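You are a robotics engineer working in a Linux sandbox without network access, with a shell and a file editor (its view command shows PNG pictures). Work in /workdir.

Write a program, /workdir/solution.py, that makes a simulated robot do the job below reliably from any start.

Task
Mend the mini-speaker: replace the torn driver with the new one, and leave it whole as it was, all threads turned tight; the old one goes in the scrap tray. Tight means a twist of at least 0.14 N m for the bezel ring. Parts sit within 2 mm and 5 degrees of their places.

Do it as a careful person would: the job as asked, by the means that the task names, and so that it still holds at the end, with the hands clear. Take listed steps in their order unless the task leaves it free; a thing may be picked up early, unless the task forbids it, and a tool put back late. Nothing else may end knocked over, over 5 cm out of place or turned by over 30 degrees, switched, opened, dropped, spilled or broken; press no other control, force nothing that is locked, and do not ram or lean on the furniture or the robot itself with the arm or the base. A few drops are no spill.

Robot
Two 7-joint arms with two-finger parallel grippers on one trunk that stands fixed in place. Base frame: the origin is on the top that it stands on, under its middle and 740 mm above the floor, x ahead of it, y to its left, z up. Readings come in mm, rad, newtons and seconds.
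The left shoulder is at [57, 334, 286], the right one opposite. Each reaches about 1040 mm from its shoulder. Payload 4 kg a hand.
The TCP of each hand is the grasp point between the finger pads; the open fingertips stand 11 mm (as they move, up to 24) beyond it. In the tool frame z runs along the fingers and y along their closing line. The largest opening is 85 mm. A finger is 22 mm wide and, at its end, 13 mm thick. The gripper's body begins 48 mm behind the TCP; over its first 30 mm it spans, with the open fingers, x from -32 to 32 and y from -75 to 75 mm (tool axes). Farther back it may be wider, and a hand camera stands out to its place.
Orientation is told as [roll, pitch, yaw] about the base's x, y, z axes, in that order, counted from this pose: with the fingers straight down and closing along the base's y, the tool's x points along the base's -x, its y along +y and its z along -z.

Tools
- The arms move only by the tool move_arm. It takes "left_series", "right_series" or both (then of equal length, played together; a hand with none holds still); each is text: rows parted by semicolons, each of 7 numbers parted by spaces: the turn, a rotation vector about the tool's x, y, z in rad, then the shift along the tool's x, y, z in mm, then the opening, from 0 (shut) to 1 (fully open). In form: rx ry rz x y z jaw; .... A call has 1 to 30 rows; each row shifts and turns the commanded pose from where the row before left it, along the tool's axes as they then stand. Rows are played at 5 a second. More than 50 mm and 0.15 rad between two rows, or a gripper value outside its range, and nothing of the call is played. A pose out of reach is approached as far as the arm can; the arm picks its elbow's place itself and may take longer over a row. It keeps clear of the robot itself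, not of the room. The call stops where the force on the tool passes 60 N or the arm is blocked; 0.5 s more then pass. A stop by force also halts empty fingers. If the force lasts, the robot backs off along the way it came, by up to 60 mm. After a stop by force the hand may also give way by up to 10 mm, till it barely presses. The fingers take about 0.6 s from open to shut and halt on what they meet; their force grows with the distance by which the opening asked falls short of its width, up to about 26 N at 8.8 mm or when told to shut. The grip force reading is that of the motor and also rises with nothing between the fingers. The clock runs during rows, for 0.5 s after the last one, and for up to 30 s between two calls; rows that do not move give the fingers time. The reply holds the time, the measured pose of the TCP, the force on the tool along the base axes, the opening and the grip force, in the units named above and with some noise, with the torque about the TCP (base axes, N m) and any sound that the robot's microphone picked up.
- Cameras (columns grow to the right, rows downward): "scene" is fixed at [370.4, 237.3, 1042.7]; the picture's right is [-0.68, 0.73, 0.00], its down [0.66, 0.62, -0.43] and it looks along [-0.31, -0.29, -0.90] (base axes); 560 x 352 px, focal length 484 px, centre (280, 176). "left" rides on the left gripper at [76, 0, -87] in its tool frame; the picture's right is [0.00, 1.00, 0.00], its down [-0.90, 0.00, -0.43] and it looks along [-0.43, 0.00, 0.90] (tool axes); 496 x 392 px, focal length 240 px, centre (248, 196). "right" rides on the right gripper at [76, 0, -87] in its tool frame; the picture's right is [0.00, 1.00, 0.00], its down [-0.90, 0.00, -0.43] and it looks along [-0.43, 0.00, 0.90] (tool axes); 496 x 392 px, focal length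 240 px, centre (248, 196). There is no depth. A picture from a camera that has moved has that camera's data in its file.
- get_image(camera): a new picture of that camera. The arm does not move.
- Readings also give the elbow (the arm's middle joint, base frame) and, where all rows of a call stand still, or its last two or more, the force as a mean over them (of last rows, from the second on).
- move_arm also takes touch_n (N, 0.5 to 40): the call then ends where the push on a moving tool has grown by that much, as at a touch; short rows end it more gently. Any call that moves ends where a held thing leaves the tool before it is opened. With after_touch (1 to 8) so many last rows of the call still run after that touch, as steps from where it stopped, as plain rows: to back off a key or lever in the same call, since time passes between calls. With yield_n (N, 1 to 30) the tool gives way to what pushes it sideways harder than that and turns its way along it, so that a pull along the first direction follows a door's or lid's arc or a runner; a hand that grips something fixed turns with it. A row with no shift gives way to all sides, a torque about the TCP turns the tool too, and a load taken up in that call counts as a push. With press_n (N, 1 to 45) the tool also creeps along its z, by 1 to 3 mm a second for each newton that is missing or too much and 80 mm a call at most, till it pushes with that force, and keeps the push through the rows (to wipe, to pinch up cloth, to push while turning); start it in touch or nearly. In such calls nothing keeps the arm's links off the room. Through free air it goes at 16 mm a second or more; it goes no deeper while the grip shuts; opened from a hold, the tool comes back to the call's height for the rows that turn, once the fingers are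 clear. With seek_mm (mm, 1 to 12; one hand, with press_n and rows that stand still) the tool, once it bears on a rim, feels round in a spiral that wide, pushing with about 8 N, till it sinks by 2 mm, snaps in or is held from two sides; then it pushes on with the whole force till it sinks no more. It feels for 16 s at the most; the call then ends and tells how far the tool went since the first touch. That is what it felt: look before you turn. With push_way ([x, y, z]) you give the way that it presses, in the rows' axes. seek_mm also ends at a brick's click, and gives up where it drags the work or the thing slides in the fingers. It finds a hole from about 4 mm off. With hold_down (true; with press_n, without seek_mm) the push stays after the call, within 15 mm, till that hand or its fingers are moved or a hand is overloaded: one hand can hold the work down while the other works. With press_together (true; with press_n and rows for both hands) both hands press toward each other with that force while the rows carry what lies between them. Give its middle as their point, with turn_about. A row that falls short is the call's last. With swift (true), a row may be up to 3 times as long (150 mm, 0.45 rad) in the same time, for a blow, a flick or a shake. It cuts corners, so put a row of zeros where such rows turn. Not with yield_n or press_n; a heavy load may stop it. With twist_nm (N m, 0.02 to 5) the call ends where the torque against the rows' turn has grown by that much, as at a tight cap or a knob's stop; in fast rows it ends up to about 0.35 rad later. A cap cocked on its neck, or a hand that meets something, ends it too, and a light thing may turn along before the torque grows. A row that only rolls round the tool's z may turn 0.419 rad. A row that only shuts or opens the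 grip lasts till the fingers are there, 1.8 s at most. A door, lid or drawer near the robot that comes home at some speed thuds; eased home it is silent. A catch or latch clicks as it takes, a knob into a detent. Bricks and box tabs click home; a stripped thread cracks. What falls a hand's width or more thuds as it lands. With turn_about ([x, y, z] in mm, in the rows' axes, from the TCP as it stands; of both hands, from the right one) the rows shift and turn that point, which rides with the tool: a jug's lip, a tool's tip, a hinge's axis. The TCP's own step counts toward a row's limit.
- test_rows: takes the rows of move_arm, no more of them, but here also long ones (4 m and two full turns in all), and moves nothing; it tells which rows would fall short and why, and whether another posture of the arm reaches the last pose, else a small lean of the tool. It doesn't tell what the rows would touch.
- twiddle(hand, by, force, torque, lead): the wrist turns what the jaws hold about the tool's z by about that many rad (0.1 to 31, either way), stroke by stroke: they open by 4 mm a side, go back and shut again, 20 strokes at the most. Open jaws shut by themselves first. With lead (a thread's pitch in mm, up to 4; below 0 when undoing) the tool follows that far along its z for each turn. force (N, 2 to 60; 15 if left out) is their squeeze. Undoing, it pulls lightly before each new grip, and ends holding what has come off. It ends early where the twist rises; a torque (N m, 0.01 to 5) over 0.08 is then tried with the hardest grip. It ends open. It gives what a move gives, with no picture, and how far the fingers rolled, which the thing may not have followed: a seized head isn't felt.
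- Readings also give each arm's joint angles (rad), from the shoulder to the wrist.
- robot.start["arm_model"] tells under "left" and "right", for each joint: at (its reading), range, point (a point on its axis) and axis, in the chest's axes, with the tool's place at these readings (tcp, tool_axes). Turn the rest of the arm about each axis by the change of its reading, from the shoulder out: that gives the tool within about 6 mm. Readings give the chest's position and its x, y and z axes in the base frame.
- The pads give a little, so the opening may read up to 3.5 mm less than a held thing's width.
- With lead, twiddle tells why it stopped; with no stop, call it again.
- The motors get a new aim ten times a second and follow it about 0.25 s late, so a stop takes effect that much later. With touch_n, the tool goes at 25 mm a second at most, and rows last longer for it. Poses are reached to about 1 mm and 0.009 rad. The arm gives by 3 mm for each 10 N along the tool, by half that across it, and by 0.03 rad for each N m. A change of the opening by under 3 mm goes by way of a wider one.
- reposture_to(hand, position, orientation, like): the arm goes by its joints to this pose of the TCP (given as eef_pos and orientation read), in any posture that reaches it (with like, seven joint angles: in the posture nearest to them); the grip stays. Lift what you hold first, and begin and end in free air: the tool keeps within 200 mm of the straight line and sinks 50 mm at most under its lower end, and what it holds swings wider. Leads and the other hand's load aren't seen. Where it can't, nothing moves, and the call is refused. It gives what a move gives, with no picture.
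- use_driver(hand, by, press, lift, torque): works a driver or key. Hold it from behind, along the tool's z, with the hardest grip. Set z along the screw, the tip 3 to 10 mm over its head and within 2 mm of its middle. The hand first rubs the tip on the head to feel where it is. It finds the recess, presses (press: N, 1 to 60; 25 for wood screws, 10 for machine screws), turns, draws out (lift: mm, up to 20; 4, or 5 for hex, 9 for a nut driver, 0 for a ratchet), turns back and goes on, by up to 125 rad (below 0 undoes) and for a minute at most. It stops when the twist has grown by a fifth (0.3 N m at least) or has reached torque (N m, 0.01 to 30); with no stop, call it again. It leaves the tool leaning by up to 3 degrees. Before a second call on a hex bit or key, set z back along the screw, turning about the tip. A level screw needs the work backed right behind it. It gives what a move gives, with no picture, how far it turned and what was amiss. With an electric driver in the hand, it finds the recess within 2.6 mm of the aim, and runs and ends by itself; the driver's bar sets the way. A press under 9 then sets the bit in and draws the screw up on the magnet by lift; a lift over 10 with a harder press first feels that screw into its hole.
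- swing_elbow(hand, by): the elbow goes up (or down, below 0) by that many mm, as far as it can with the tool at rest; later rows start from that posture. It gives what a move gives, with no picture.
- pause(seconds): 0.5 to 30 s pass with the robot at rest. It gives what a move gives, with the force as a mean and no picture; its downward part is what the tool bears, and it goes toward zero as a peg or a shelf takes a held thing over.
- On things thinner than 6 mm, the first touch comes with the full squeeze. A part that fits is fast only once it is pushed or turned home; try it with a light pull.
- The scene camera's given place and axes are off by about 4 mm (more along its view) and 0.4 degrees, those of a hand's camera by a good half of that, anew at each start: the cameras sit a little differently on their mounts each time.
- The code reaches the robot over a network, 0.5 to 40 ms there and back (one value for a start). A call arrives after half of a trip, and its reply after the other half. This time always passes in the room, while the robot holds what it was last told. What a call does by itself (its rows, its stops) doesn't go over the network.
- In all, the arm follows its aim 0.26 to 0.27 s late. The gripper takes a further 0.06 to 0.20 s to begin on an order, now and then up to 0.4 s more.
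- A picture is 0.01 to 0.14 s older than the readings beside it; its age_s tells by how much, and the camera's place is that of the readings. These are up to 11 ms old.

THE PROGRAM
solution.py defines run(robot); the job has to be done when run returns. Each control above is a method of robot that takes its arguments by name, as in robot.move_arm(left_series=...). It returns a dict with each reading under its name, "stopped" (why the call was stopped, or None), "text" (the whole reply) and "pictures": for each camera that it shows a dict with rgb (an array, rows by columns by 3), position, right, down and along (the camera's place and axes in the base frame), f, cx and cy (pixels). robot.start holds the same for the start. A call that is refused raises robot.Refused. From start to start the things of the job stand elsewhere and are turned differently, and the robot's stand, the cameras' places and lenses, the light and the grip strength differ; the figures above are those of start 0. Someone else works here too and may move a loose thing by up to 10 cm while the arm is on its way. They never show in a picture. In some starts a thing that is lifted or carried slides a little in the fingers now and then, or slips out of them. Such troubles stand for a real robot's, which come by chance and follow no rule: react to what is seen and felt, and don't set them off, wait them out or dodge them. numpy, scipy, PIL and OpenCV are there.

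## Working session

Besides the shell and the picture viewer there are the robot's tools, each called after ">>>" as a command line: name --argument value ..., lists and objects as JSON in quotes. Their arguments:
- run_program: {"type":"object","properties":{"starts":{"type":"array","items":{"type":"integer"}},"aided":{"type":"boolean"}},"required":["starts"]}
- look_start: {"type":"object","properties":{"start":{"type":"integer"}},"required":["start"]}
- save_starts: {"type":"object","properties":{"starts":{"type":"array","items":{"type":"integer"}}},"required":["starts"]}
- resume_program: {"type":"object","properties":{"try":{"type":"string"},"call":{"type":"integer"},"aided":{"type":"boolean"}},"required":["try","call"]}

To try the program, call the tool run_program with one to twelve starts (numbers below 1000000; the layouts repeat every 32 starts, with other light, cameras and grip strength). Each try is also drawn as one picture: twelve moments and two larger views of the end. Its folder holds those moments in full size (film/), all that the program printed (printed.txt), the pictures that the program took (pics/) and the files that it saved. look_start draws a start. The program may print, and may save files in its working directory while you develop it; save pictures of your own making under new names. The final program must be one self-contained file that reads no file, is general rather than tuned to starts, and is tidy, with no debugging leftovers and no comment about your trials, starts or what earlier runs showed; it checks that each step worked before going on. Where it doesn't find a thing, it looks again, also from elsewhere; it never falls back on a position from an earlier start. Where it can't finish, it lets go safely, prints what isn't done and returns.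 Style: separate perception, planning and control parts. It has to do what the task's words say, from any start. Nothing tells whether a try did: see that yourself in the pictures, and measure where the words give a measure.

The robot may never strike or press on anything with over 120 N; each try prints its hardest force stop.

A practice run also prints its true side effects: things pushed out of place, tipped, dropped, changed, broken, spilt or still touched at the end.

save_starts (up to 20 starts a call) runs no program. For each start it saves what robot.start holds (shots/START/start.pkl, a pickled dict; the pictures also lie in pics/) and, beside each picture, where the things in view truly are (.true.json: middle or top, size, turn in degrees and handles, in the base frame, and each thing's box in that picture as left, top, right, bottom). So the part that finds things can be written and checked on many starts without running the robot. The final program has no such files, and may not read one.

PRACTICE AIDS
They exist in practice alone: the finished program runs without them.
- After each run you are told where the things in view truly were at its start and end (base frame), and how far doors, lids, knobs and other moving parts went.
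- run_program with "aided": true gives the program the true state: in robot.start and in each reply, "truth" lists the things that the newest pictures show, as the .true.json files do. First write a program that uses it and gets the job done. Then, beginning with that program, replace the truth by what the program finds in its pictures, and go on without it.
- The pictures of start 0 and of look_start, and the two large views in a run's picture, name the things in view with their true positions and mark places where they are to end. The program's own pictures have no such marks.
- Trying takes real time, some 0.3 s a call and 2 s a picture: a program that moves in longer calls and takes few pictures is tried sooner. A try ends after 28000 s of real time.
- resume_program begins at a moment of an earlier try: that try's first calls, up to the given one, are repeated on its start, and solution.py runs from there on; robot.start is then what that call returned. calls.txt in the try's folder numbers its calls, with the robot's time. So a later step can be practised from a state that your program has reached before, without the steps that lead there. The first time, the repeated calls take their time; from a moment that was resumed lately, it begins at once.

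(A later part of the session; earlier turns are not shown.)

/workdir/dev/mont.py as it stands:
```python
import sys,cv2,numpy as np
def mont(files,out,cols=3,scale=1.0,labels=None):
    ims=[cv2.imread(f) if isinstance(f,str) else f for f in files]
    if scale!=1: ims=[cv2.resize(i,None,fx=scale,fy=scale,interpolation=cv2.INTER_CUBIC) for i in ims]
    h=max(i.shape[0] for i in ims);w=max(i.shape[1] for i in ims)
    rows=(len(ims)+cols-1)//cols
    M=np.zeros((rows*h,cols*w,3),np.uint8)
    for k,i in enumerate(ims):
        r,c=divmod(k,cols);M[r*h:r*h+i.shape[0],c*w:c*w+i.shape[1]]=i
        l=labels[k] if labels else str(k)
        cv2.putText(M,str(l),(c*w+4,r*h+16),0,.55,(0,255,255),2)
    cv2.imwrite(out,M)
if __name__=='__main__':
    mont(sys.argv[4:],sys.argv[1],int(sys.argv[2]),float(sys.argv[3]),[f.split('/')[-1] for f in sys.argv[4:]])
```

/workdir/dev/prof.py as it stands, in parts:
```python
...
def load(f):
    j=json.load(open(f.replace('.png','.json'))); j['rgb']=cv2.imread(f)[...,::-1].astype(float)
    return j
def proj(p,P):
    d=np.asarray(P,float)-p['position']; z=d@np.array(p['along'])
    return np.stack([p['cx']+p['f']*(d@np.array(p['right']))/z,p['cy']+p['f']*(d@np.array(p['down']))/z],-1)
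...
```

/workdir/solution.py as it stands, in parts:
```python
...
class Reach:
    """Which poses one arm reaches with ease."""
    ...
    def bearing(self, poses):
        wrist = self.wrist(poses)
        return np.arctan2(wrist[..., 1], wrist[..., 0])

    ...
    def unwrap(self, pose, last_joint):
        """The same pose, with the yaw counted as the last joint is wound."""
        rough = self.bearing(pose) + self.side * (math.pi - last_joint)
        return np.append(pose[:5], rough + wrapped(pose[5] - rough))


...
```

>>> run_program --starts '[0,6,10,14]' --aided true

```text
start 0: the program ran to its end; ended at 53 s after 39 calls; force stops 0; side effects: none; picture: runs/019_start0/film.png
truly, at the start (base frame, mm): mini-speaker body middle [116.0, 34.0, 27.0], turned 92.0 degrees; new driver middle [38.0, 110.0, 14.0], turned -72.0 degrees; mesh cap middle [116.0, 34.0, 68.0], turned 92.0 degrees; bezel ring middle [116.0, 34.0, 61.0], turned 92.0 degrees; torn driver middle [116.0, 34.0, 53.0], turned 92.0 degrees; can scrap top [30.0, -160.0, 4.0], turned 90.0 degrees
truly, at the end (base frame, mm): mini-speaker body middle [116.0, 34.0, 27.0], turned 92.0 degrees; new driver middle [38.0, 110.0, 14.0], turned -72.0 degrees; mesh cap middle [116.0, 34.0, 68.0], turned 92.0 degrees; bezel ring middle [116.0, 34.0, 61.0], turned 92.0 degrees; torn driver middle [116.0, 34.0, 53.0], turned 92.0 degrees; can scrap top [30.0, -160.0, 4.0], turned 90.0 degrees; scrap tray middle [30.0, -160.0, 14.0], turned 90.0 degrees; leaflet middle [-216.0, -76.0, 133.0], turned 87.0 degrees
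speaker right 125 ok 18 of 26 | elbow [281.8, -169.3, 603.1] q [0.658, 0.726, -1.166, 2.009, 0.826, 0.988, 1.766]
speaker right 190 ok 26 of 26 | elbow [161.3, -217.4, 679.4] q [0.871, 0.38, -0.714, 1.915, 0.302, 0.96, 0.195]
new right 80 ok 24 of 26 | elbow [267.1, -54.5, 532.9] q [0.953, 0.965, -1.155, 1.822, 1.019, 1.087, 1.339]

start 6: the program ran to its end; ended at 52 s after 41 calls; force stops 0; side effects: none; picture: runs/019_start6/film.png
truly, at the start (base frame, mm): mini-speaker body middle [109.0, 17.0, 27.0], turned -72.0 degrees; new driver middle [116.0, -184.0, 14.0], turned 8.0 degrees; mesh cap middle [109.0, 17.0, 68.0], turned -72.0 degrees; bezel ring middle [109.0, 17.0, 61.0], turned -72.0 degrees; torn driver middle [109.0, 17.0, 53.0], turned -72.0 degrees; can scrap top [70.0, 160.0, 4.0], turned -90.0 degrees; glue bottle middle [500.0, 370.0, 88.0], turned -90.0 degrees; leaflet middle [297.0, -112.0, 133.0], turned -83.0 degrees; cross screwdriver middle [200.0, 419.0, 101.0], turned -90.0 degrees; lid middle [500.0, -430.0, 153.0], turned -70.0 degrees; electric cross screwdriver middle [199.0, 502.0, 159.0], turned -90.0 degrees; penetrating oil can middle [500.0, -430.0, 81.0], turned -70.0 degrees
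truly, at the end (base frame, mm): mini-speaker body middle [109.0, 17.0, 27.0], turned -72.0 degrees; new driver middle [116.0, -184.0, 14.0], turned 8.0 degrees; mesh cap middle [109.0, 17.0, 68.0], turned -72.0 degrees; bezel ring middle [109.0, 17.0, 61.0], turned -72.0 degrees; torn driver middle [109.0, 17.0, 53.0], turned -72.0 degrees; can scrap top [70.0, 160.0, 4.0], turned -90.0 degrees; leaflet middle [297.0, -112.0, 133.0], turned -83.0 degrees; lid middle [500.0, -430.0, 153.0], turned -70.0 degrees; penetrating oil can middle [500.0, -430.0, 81.0], turned -70.0 degrees; scrap tray middle [70.0, 160.0, 14.0], turned -90.0 degrees
speaker left 125 ok 11 of 26 | elbow [88.3, 205.2, 685.9] q [1.41, 0.311, -0.003, 2.192, 0.007, 0.637, -1.768]
speaker left 190 ok 26 of 26 | elbow [100.1, 256.8, 700.4] q [1.141, 0.201, -0.318, 2.073, 0.086, 0.881, 0.236]
new left 80 ok 21 of 26 | elbow [20.0, 37.8, 585.9] q [1.735, 0.77, 0.464, 1.567, -0.408, 0.909, -1.477]

start 10: the program ran to its end; ended at 53 s after 40 calls; force stops 0; side effects: none; picture: runs/019_start10/film.png
truly, at the start (base frame, mm): mini-speaker body middle [29.0, -160.0, 27.0], turned -88.0 degrees; new driver middle [38.0, -84.0, 14.0], turned 87.0 degrees; mesh cap middle [29.0, -160.0, 68.0], turned -88.0 degrees; bezel ring middle [29.0, -160.0, 61.0], turned -88.0 degrees; torn driver middle [29.0, -160.0, 53.0], turned -88.0 degrees; can scrap top [120.0, 160.0, 4.0], turned -90.0 degrees; lid middle [550.0, -430.0, 153.0], turned -70.0 degrees; penetrating oil can middle [550.0, -430.0, 81.0], turned -70.0 degrees; leaflet middle [344.0, -1.0, 133.0], turned -75.0 degrees
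truly, at the end (base frame, mm): mini-speaker body middle [29.0, -160.0, 27.0], turned -88.0 degrees; new driver middle [38.0, -84.0, 14.0], turned 87.0 degrees; mesh cap middle [29.0, -160.0, 68.0], turned -88.0 degrees; bezel ring middle [29.0, -160.0, 61.0], turned -88.0 degrees; torn driver middle [29.0, -160.0, 53.0], turned -88.0 degrees; can scrap top [120.0, 160.0, 4.0], turned -90.0 degrees; scrap tray middle [120.0, 160.0, 14.0], turned -90.0 degrees; lid middle [550.0, -430.0, 153.0], turned -70.0 degrees; leaflet middle [344.0, -1.0, 133.0], turned -75.0 degrees; penetrating oil can middle [550.0, -430.0, 81.0], turned -70.0 degrees
speaker left 125 ok 26 of 26 | elbow [-53.1, 86.3, 610.9] q [2.023, 0.679, 0.63, 1.632, -0.459, 0.986, -1.414]
speaker left 190 ok 26 of 26 | elbow [35.3, 113.7, 647.3] q [1.712, 0.538, 0.127, 1.527, -0.073, 1.08, 0.356]
new left 80 ok 4 of 26 | elbow [-6.4, 106.1, 634.7] q [1.876, 0.581, 0.36, 1.937, -0.302, 0.679, -0.29]

start 14: the program crashed; ended at 12 s after 5 calls; force stops 0; side effects: none; picture: runs/019_start14/film.png
truly, at the start (base frame, mm): mini-speaker body middle [52.0, 196.0, 27.0], turned -96.0 degrees; new driver middle [83.0, 99.0, 14.0], turned 75.0 degrees; mesh cap middle [52.0, 196.0, 68.0], turned -96.0 degrees; bezel ring middle [52.0, 196.0, 61.0], turned -96.0 degrees; torn driver middle [52.0, 196.0, 53.0], turned -96.0 degrees; can scrap top [210.0, 35.0, 4.0], turned 56.0 degrees; cross screwdriver middle [250.0, 569.0, 101.0], turned -90.0 degrees; leaflet middle [446.0, 68.0, 133.0], turned -92.0 degrees; electric cross screwdriver middle [249.0, 653.0, 159.0], turned -90.0 degrees; glue bottle middle [550.0, 520.0, 88.0], turned -90.0 degrees; way bar (green end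 pushed in: it drives in; red: o middle [244.0, 653.0, 108.0], slid to 5.0 (shut -5.0, open 5.0); scrap tray middle [210.0, 35.0, 14.0], turned 56.0 degrees; lid middle [550.0, -280.0, 153.0], turned -70.0 degrees; leaflet middle [428.0, 950.0, 133.0], turned -90.0 degrees; penetrating oil can middle [550.0, -280.0, 81.0], turned -70.0 degrees; clamp ring middle [85.0, 680.0, 4.0], turned -90.0 degrees
truly, at the end (base frame, mm): mini-speaker body middle [52.0, 196.0, 27.0], turned -96.0 degrees; new driver middle [83.0, 99.0, 14.0], turned 75.0 degrees; mesh cap middle [52.0, 196.0, 68.0], turned -96.0 degrees; bezel ring middle [52.0, 196.0, 61.0], turned -96.0 degrees; torn driver middle [52.0, 196.0, 53.0], turned -96.0 degrees; can scrap top [210.0, 35.0, 4.0], turned 56.0 degrees; leaflet middle [446.0, 68.0, 133.0], turned -92.0 degrees; scrap tray middle [210.0, 35.0, 14.0], turned 56.0 degrees; lid middle [550.0, -280.0, 153.0], turned -70.0 degrees; penetrating oil can middle [550.0, -280.0, 81.0], turned -70.0 degrees
truly, parts that move: way bar (green end pushed in: it drives in; red: o slides from -5 (shut) to 5 (open) mm: 5 at the start, 5 to 5 on the way, 5 at the end
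Traceback (most recent call last):
  File "solution.py", line 414, in run
    a.travel(pose_at((280,130*a.reach.side),340,0,pitch=0.44),still=1); look(a,'survey')
    ~~~~~~~~^^^^^^^^^^^^^^^^^^^^^^^^^^^^^^^^^^^^^^^^^^^^^^^^^^^^^^^^^^
  File "solution.py", line 370, in travel
    raise Trouble(f"the {self.hand} arm cannot reach where it should")
<run_path>.Trouble: the left arm cannot reach where it should
```

```bash
cd /workdir; cut -c1-400 runs/019_start14/calls.txt; python3 - <<'E'
import pickle,numpy as np,sys
sys.path.insert(0,'.')
import solution as S
for s in range(32):
    st=pickle.load(open(f'shots/{s}/start.pkl','rb')); o=[]
    for h in('left','right'):
        r=S.Reach(st,h); p=np.array([*st[h+'_eef_pos'],*st[h+'_orientation']]); u=r.unwrap(p,st[h+'_joint angles'][6])
        o.append('%s yaw %.1f rel %.2f q %s'%(h[0],u[5],r.side*(u[5]-r.bearing(p)),np.round(st[h+'_joint angles'],1)))
    print(s,*o)
E
```

```text
1 1.0 s move_arm
2 7.6 s move_arm
3 10.9 s move_arm
4 11.7 s move_arm
5 12.5 s move_arm
0 l yaw -0.0 rel 0.05 q [-0.6  0.7 -1.3  1.5  0.7  1.4  2.5] r yaw -0.0 rel 0.73 q [ 0.6  0.3 -0.2  1.5  0.   1.4  2.4]
1 l yaw -0.0 rel 0.43 q [-0.   0.3 -0.6  1.6  0.2  1.3  2.5] r yaw 0.0 rel 0.24 q [-0.4  0.5 -1.1  1.4  0.4  1.5  2.5]
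2 l yaw 0.0 rel 0.90 q [ 0.9  0.5 -0.   1.3  0.   1.3  2.3] r yaw -6.3 rel 5.94 q [ 0.5  0.3  1.2  1.5 -0.3  1.5 -2.5]
3 l yaw 0.0 rel 0.70 q [ 0.7  0.5  0.   1.  -0.   1.6  2.5] r yaw -6.3 rel 5.72 q [-0.1  0.1  0.6  1.7 -0.1  1.3 -2.5]
4 l yaw -0.0 rel 0.76 q [ 0.5  0.6 -0.5  0.9  0.3  1.7  2.2] r yaw -6.3 rel 5.70 q [-0.2  0.3  0.5  1.5 -0.1  1.4 -2.4]
5 l yaw -0.0 rel 0.81 q [ 0.9  0.6  0.2  0.9 -0.1  1.6  2.4] r yaw -6.3 rel 5.72 q [-0.1  0.2  0.5  1.5 -0.1  1.4 -2.4]
6 l yaw 0.0 rel 0.04 q [-0.6  0.6 -1.2  1.5  0.6  1.4  2.6] r yaw 0.0 rel 0.54 q [ 0.3  0.4 -0.4  1.4  0.1  1.4  2.5]
7 l yaw 0.0 rel 0.65 q [ 0.6  0.8 -0.2  0.8  0.1  1.6  2.4] r yaw -6.3 rel 5.94 q [ 0.4  0.3  1.   1.7 -0.3  1.3 -2.5]
8 l yaw -0.0 rel 0.68 q [ 0.6  0.5 -0.1  1.   0.   1.6  2.5] r yaw 0.0 rel 0.19 q [ 2.1 -0.5  1.3  1.7  0.5  1.6  2.3]
9 l yaw 0.0 rel 0.74 q [ 0.6  0.6 -0.2  0.9  0.1  1.7  2.3] r yaw -6.3 rel 5.87 q [ 0.1  0.1  0.6  1.7 -0.1  1.3 -2.6]
10 l yaw 0.0 rel 0.73 q [ 0.7  0.5  0.1  0.9 -0.   1.6  2.4] r yaw -6.3 rel 5.83 q [ 0.   0.2  0.6  1.7 -0.1  1.3 -2.6]
11 l yaw 0.0 rel 0.68 q [ 0.6  0.8 -0.3  0.6  0.2  1.8  2.4] r yaw -6.3 rel 5.81 q [-0.   0.3  0.7  1.6 -0.2  1.3 -2.4]
12 l yaw 0.0 rel 0.70 q [ 0.7  0.5  0.   1.  -0.   1.6  2.5] r yaw -6.3 rel 5.79 q [-0.   0.4  0.7  1.3 -0.3  1.5 -2.4]
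13 l yaw -0.0 rel 0.63 q [ 0.6  0.7 -0.2  0.8  0.1  1.6  2.5] r yaw -6.3 rel 5.81 q [-0.   0.1  0.5  1.6 -0.1  1.4 -2.6]
14 l yaw 6.3 rel 5.77 q [-0.1  0.3  0.5  1.6 -0.2  1.2 -2.4] r yaw -0.0 rel 0.91 q [ 0.9  0.5  0.   1.3 -0.   1.4  2.3]
15 l yaw 0.0 rel 0.82 q [ 0.9  0.7  0.2  0.9 -0.1  1.6  2.4] r yaw -6.3 rel 5.79 q [-0.   0.1  0.6  1.6 -0.1  1.5 -2.6]
16 l yaw 0.0 rel 0.89 q [ 0.9  0.4  0.1  1.2 -0.   1.5  2.3] r yaw -6.3 rel 6.05 q [-1.4 -0.4 -0.7  2.  -0.3  1.5 -2.4]
17 l yaw 0.0 rel 0.74 q [ 0.6  0.6 -0.2  0.9  0.1  1.7  2.3] r yaw -6.3 rel 5.88 q [ 0.2  0.2  0.7  1.5 -0.1  1.5 -2.6]
18 l yaw 0.0 rel 0.71 q [ 0.6  0.5 -0.2  1.   0.1  1.6  2.4] r yaw -6.3 rel 5.78 q [-0.1  0.1  0.4  1.8 -0.   1.3 -2.6]
19 l yaw -0.0 rel 0.75 q [ 0.6  0.6 -0.3  0.9  0.1  1.7  2.3] r yaw -6.3 rel 5.79 q [-0.2  0.3  0.5  1.4 -0.1  1.5 -2.5]
20 l yaw 6.3 rel 5.87 q [ 0.3  0.3  1.   1.7 -0.3  1.3 -2.4] r yaw 0.0 rel 0.91 q [ 0.9  0.5  0.   1.3 -0.   1.4  2.3]
21 l yaw 0.0 rel 0.83 q [ 0.7  0.7 -0.2  0.9  0.1  1.6  2.3] r yaw -6.3 rel 5.94 q [ 0.   0.1  0.4  1.7 -0.   1.4 -2.7]
22 l yaw 0.0 rel 0.18 q [-0.4  0.4 -0.8  1.6  0.3  1.2  2.7] r yaw -0.0 rel 0.70 q [ 0.5  0.2 -0.3  1.5  0.1  1.4  2.4]
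23 l yaw 0.0 rel 0.35 q [-0.1  0.2 -0.5  1.7  0.1  1.2  2.7] r yaw 0.0 rel 0.38 q [-0.3  0.3 -0.8  1.6  0.2  1.3  2.5]
24 l yaw 6.3 rel 5.76 q [-0.2  0.1  0.4  1.6 -0.   1.5 -2.6] r yaw -0.0 rel 0.89 q [ 0.9  0.4  0.1  1.2 -0.   1.6  2.3]
25 l yaw 6.3 rel 5.98 q [ 0.5  0.3  1.1  1.6 -0.3  1.4 -2.5] r yaw -0.0 rel 0.85 q [ 0.9  0.4  0.1  1.2 -0.   1.5  2.3]
26 l yaw 0.0 rel 0.75 q [ 0.8  0.6  0.1  0.9 -0.1  1.7  2.4] r yaw -6.3 rel 5.93 q [ 0.4  0.3  1.   1.7 -0.3  1.2 -2.5]
27 l yaw 0.0 rel 0.89 q [ 0.7  0.5 -0.3  1.4  0.2  1.3  2.1] r yaw -6.3 rel 5.82 q [-0.   0.4  0.6  1.6 -0.3  1.2 -2.4]
28 l yaw 0.0 rel 0.53 q [ 0.2  0.4 -0.5  1.4  0.2  1.4  2.5] r yaw -0.0 rel 0.09 q [-0.8  0.6 -1.5  1.6  0.6  1.5  2.4]
29 l yaw 0.0 rel 0.75 q [ 0.8  0.6  0.1  0.9 -0.1  1.7  2.4] r yaw -6.3 rel 5.88 q [ 0.2  0.2  0.8  1.7 -0.2  1.3 -2.5]
30 l yaw 0.0 rel 0.70 q [ 0.7  0.5  0.   1.  -0.   1.6  2.5] r yaw -6.3 rel 5.76 q [-0.1  0.1  0.5  1.9 -0.   1.1 -2.6]
31 l yaw 0.0 rel 0.61 q [ 0.5  0.7 -0.3  0.9  0.2  1.6  2.4] r yaw -6.3 rel 5.78 q [-0.1  0.3  0.6  1.7 -0.2  1.2 -2.4]
```

View /workdir/runs/019_start14/film.png

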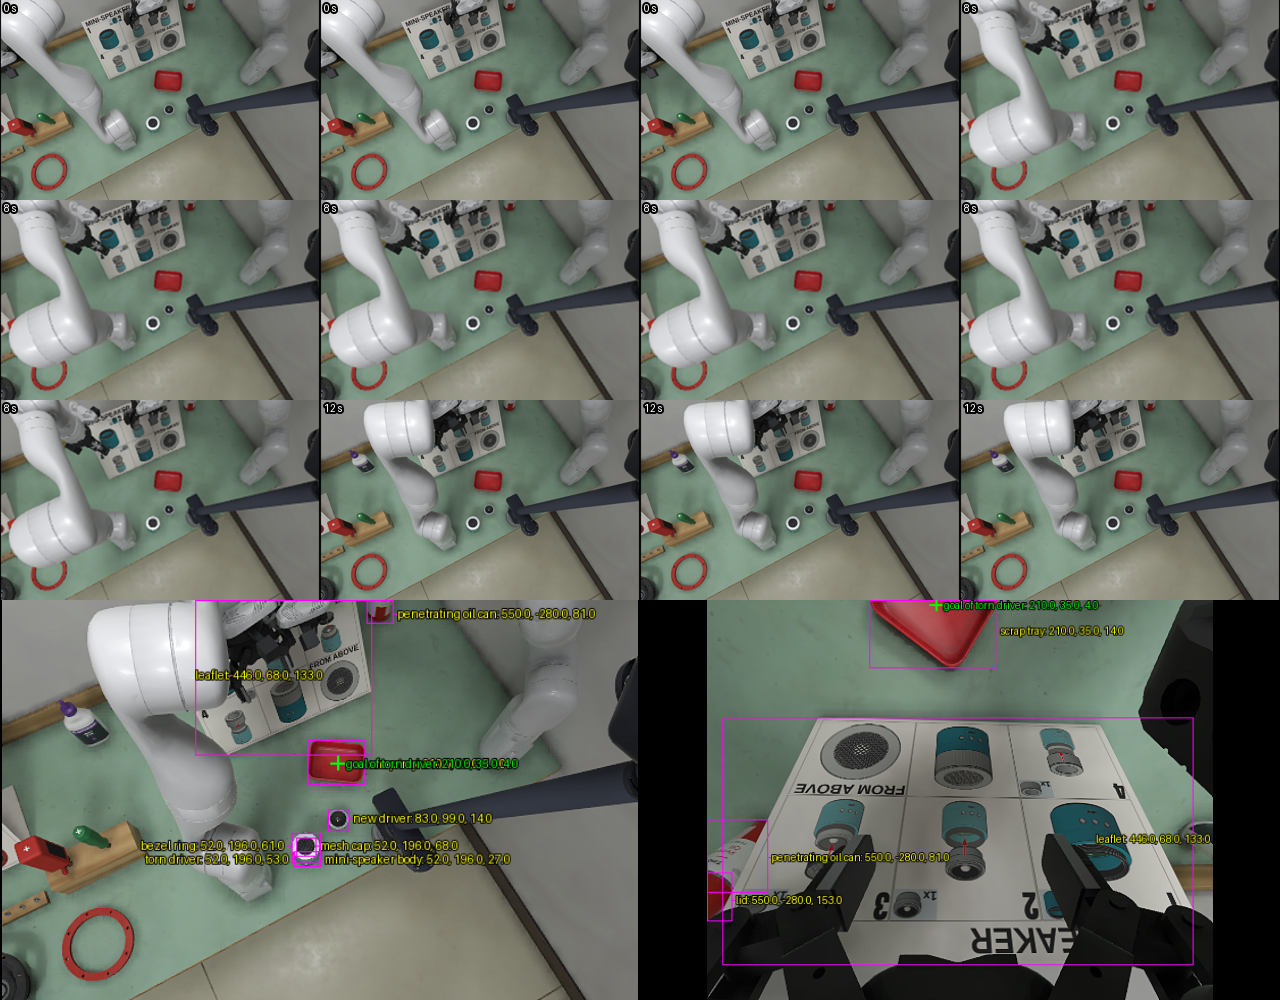

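```bash
cd /workdir; python3 - <<'E'
import sys,pickle; sys.path.insert(0,'dev')
from mont import mont
ims=[];lab=[]
for s in(0,6,10):
    L=pickle.load(open(f'runs/019_start{s}/log.pkl','rb'))
    for k in(0,1,2,4,6,7):
        ims.append(L[k]['pic']['rgb'][...,::-1].copy()); lab.append(f"{s} {L[k]['tag']} {L[k]['hand']}")
mont([ims[i] for i in (0,1,2,5,6,7,8,9,12,13,14,17)],'dev/m1.png',4,1,[lab[i] for i in (0,1,2,5,6,7,8,9,12,13,14,17)])
E
```

```text
(no output)
```

View /workdir/dev/m1.png

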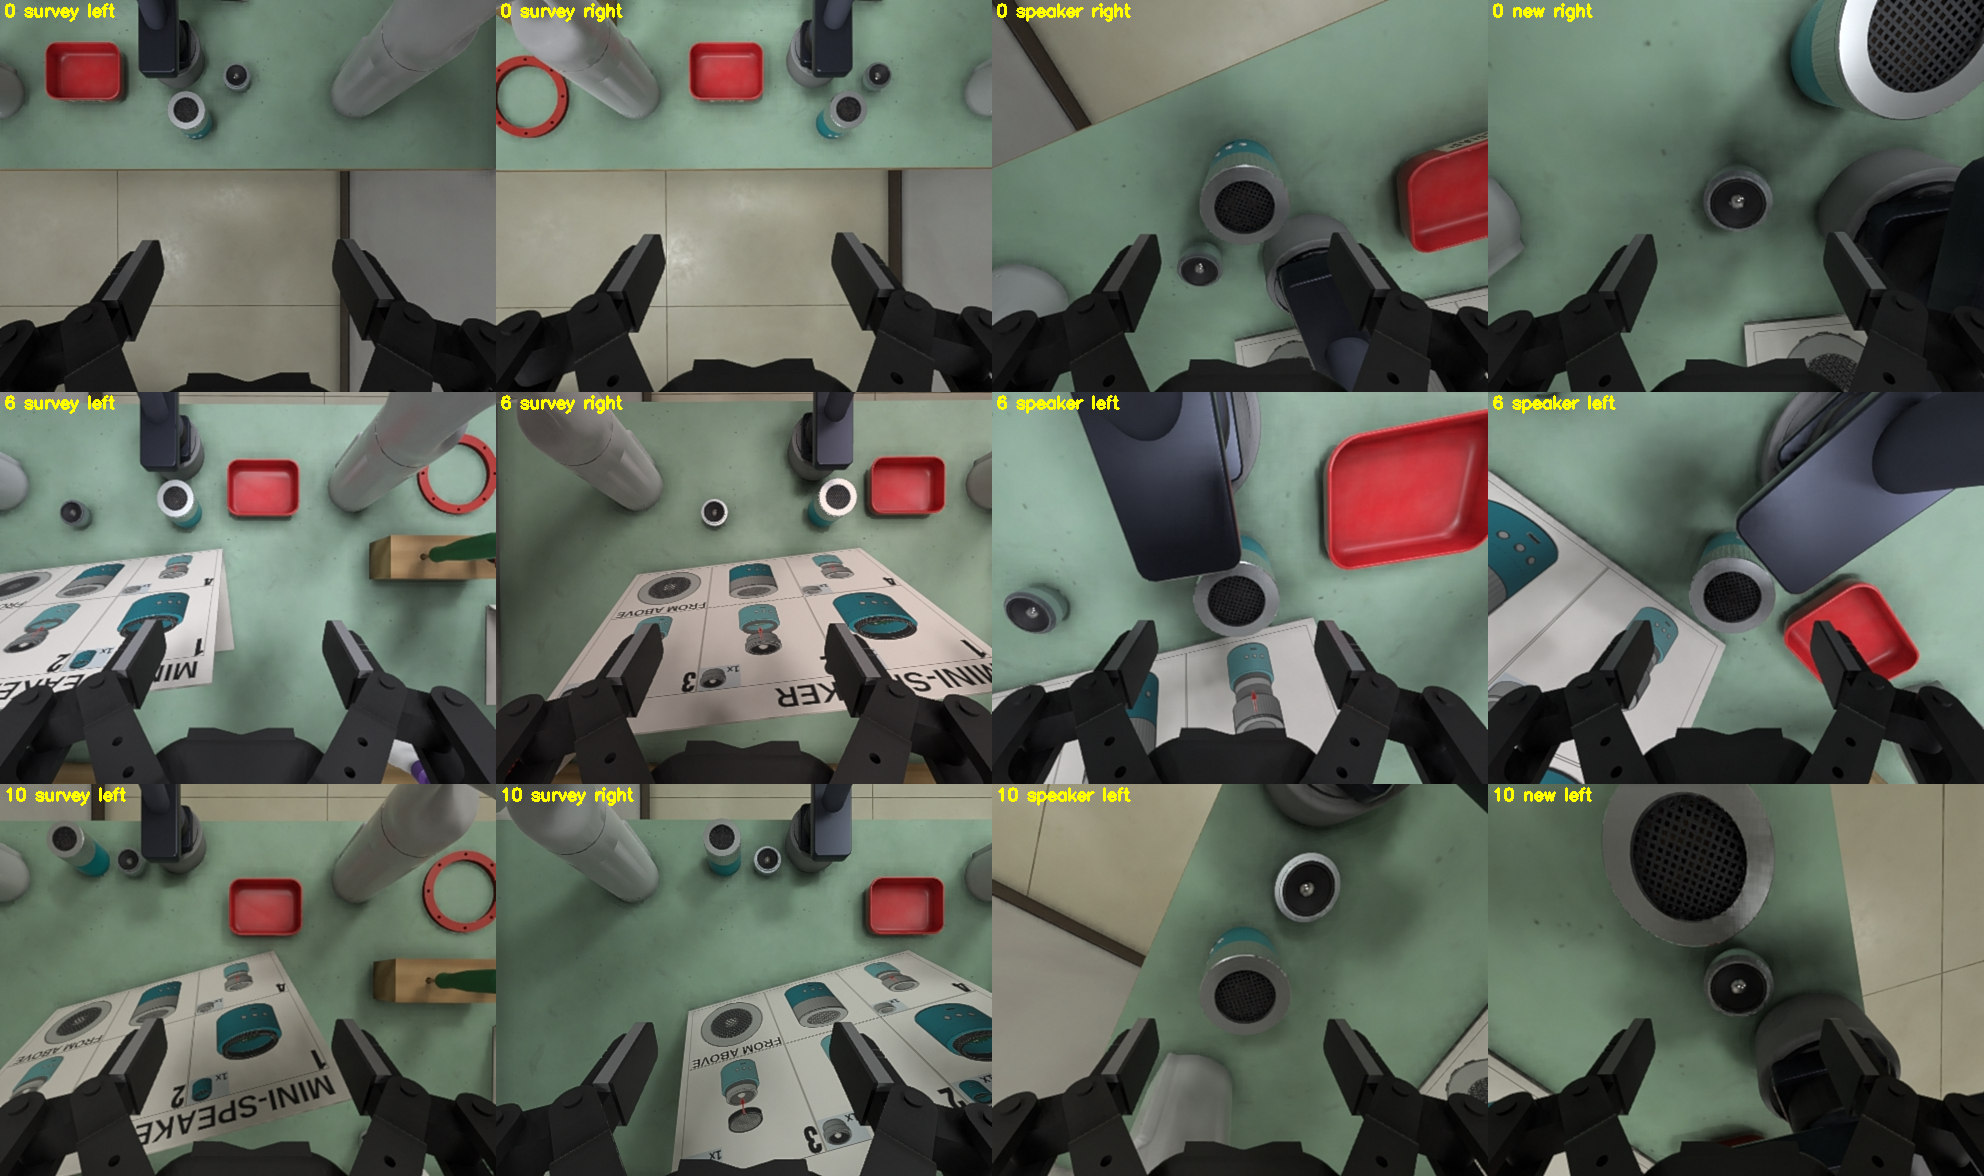

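```bash
cd /workdir; python3 - <<'E'
import sys,pickle,numpy as np; sys.path.insert(0,'dev')
from prof import proj
from scipy import ndimage
np.set_printoptions(precision=2,suppress=True,linewidth=200)
def samp(p,c,r,z):
    a=np.linspace(0,6.28,40); uv=proj(p,np.stack([c[0]+r*np.cos(a),c[1]+r*np.sin(a),0*a+z],1))-.5
    return np.median([ndimage.map_coordinates(p['rgb'][...,k].astype(float),uv.T[::-1],order=1) for k in range(3)],axis=1)
for s in(0,6,10):
    L=pickle.load(open(f'runs/019_start{s}/log.pkl','rb'))
    for l in L[:4]+L[6:8]:
        T={t['name']:t for t in l['truth']}; p=l['pic']
        if 'bezel ring' not in T: continue
        rgb=p['rgb'].astype(float).reshape(-1,3); li=rgb.mean(1)+1; g=(rgb[:,1]-(rgb[:,0]+rgb[:,2])/2)/li; t=(rgb[:,2]-rgb[:,0])/li
        m=(g>0.12)&(g<0.4)&(abs(t)<0.25)&(li>40); tab=np.median(rgb[m],axis=0)
        c=T['bezel ring']['centre']; ring=samp(p,c,24.5,76); mesh=samp(p,c,12,73)
        o=''
        if 'new driver' in T: n=T['new driver']['centre']; o='cone %s rim %s'%(samp(p,n,12,25),samp(p,n,21.5,26))
        print(s,l['hand'][0],l['tag'][:3],'tab',tab,tab/tab[1],'tab/ring',(tab/ring)/(tab/ring)[1],'ring',ring,'mesh',mesh[1],o)
E
```

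```text
0 l sur tab [100. 121. 105.] [0.83 1.   0.87] tab/ring [0.85 1.   0.85] ring [149.13 153.6  156.42] mesh 38.66711521350055 cone [33.31 33.4  34.89] rim [101.96 111.87 110.29]
0 r sur tab [124. 150. 131.] [0.83 1.   0.87] tab/ring [0.85 1.   0.87] ring [123.8  127.5  127.89] mesh 39.84345588108939 cone [35.   35.95 36.87] rim [80.21 90.97 88.34]
0 r spe tab [104. 127. 110.] [0.82 1.   0.87] tab/ring [0.84 1.   0.86] ring [78.18 79.82 80.23] mesh 23.65303516301883 cone [29.89 30.13 31.08] rim [73.83 76.96 77.3 ]
0 r spe tab [107. 131. 113.] [0.82 1.   0.86] tab/ring [0.84 1.   0.87] ring [79.87 81.87 81.59] mesh 18.571339062072603 cone [25.72 25.33 27.23] rim [85.43 92.4  91.03]
0 r spe tab [109. 132. 115.] [0.83 1.   0.87] tab/ring [0.85 1.   0.86] ring [168.06 173.11 175.72] mesh 40.24516040003397 cone [33.46 33.91 35.68] rim [143.72 151.35 155.55]
0 r new tab [ 98. 120. 104.] [0.82 1.   0.87] tab/ring [0.84 1.   0.87] ring [54.79 56.59 56.58] mesh 36.46383591583224 cone [24.36 24.48 25.73] rim [66.44 72.84 69.64]
6 l sur tab [127. 152. 137.] [0.84 1.   0.9 ] tab/ring [0.86 1.   0.87] ring [201.56 206.34 213.34] mesh 58.398787436148524 cone [41.86 41.89 45.53] rim [ 94.7  102.29 103.49]
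6 r sur tab [103. 117.  99.] [0.88 1.   0.85] tab/ring [0.83 1.   0.87] ring [250.97 235.99 229.66] mesh 62.96891522083159 cone [40.41 36.48 37.41] rim [194.68 191.51 188.88]
6 l spe tab [131. 158. 142.] [0.83 1.   0.9 ] tab/ring [0.85 1.   0.89] ring [115.17 118.49 119.29] mesh 27.90330161604482 cone [44.46 44.68 47.2 ] rim [123.66 148.62 132.78]
6 l spe tab [121. 146. 131.] [0.83 1.   0.9 ] tab/ring [0.85 1.   0.88] ring [110.91 113.68 115.57] mesh 23.926881632956576 cone [0. 0. 0.] rim [0. 0. 0.]
6 l spe tab [116. 140. 126.] [0.83 1.   0.9 ] tab/ring [0.85 1.   0.87] ring [142.42 146.39 150.86] mesh 38.939125049012546 cone [0. 0. 0.] rim [0. 0. 0.]
6 l new tab [130. 157. 142.] [0.83 1.   0.9 ] tab/ring [nan nan nan] ring [0. 0. 0.] mesh 0.0 cone [24.65 24.59 25.59] rim [65.93 72.92 71.67]
10 l sur tab [ 99. 119.  97.] [0.83 1.   0.82] tab/ring [0.84 1.   0.87] ring [108.76 110.32 102.82] mesh 29.60225230457943 cone [29.21 29.22 28.21] rim [80.97 87.76 82.07]
10 r sur tab [ 90. 111.  92.] [0.81 1.   0.83] tab/ring [0.84 1.   0.85] ring [129.83 134.95 130.95] mesh 39.65160391642519 cone [30.06 30.95 31.49] rim [138.67 147.87 148.28]
10 l spe tab [ 88. 106.  87.] [0.83 1.   0.82] tab/ring [0.84 1.   0.87] ring [81.71 82.84 77.84] mesh 24.912893774295732 cone [22.   22.11 20.83] rim [113.62 119.27 118.2 ]
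10 l spe tab [ 92. 110.  90.] [0.84 1.   0.82] tab/ring [0.85 1.   0.87] ring [93.73 94.86 88.74] mesh 23.32704300682265 cone [22.75 22.9  22.28] rim [67.18 71.79 67.52]
10 l spe tab [ 94. 113.  92.] [0.83 1.   0.81] tab/ring [0.84 1.   0.86] ring [109.76 111.03 105.53] mesh 29.623921752371224 cone [25.71 25.57 24.27] rim [81.85 88.05 82.54]
10 l new tab [ 91. 109.  90.] [0.83 1.   0.83] tab/ring [0.84 1.   0.89] ring [83.78 84.28 78.23] mesh 25.194189967062833 cone [12.97 12.74 11.76] rim [54.93 60.06 53.98]<stdin>:18: RuntimeWarning: divide by zero encountered in divide
<stdin>:18: RuntimeWarning: invalid value encountered in divide
```

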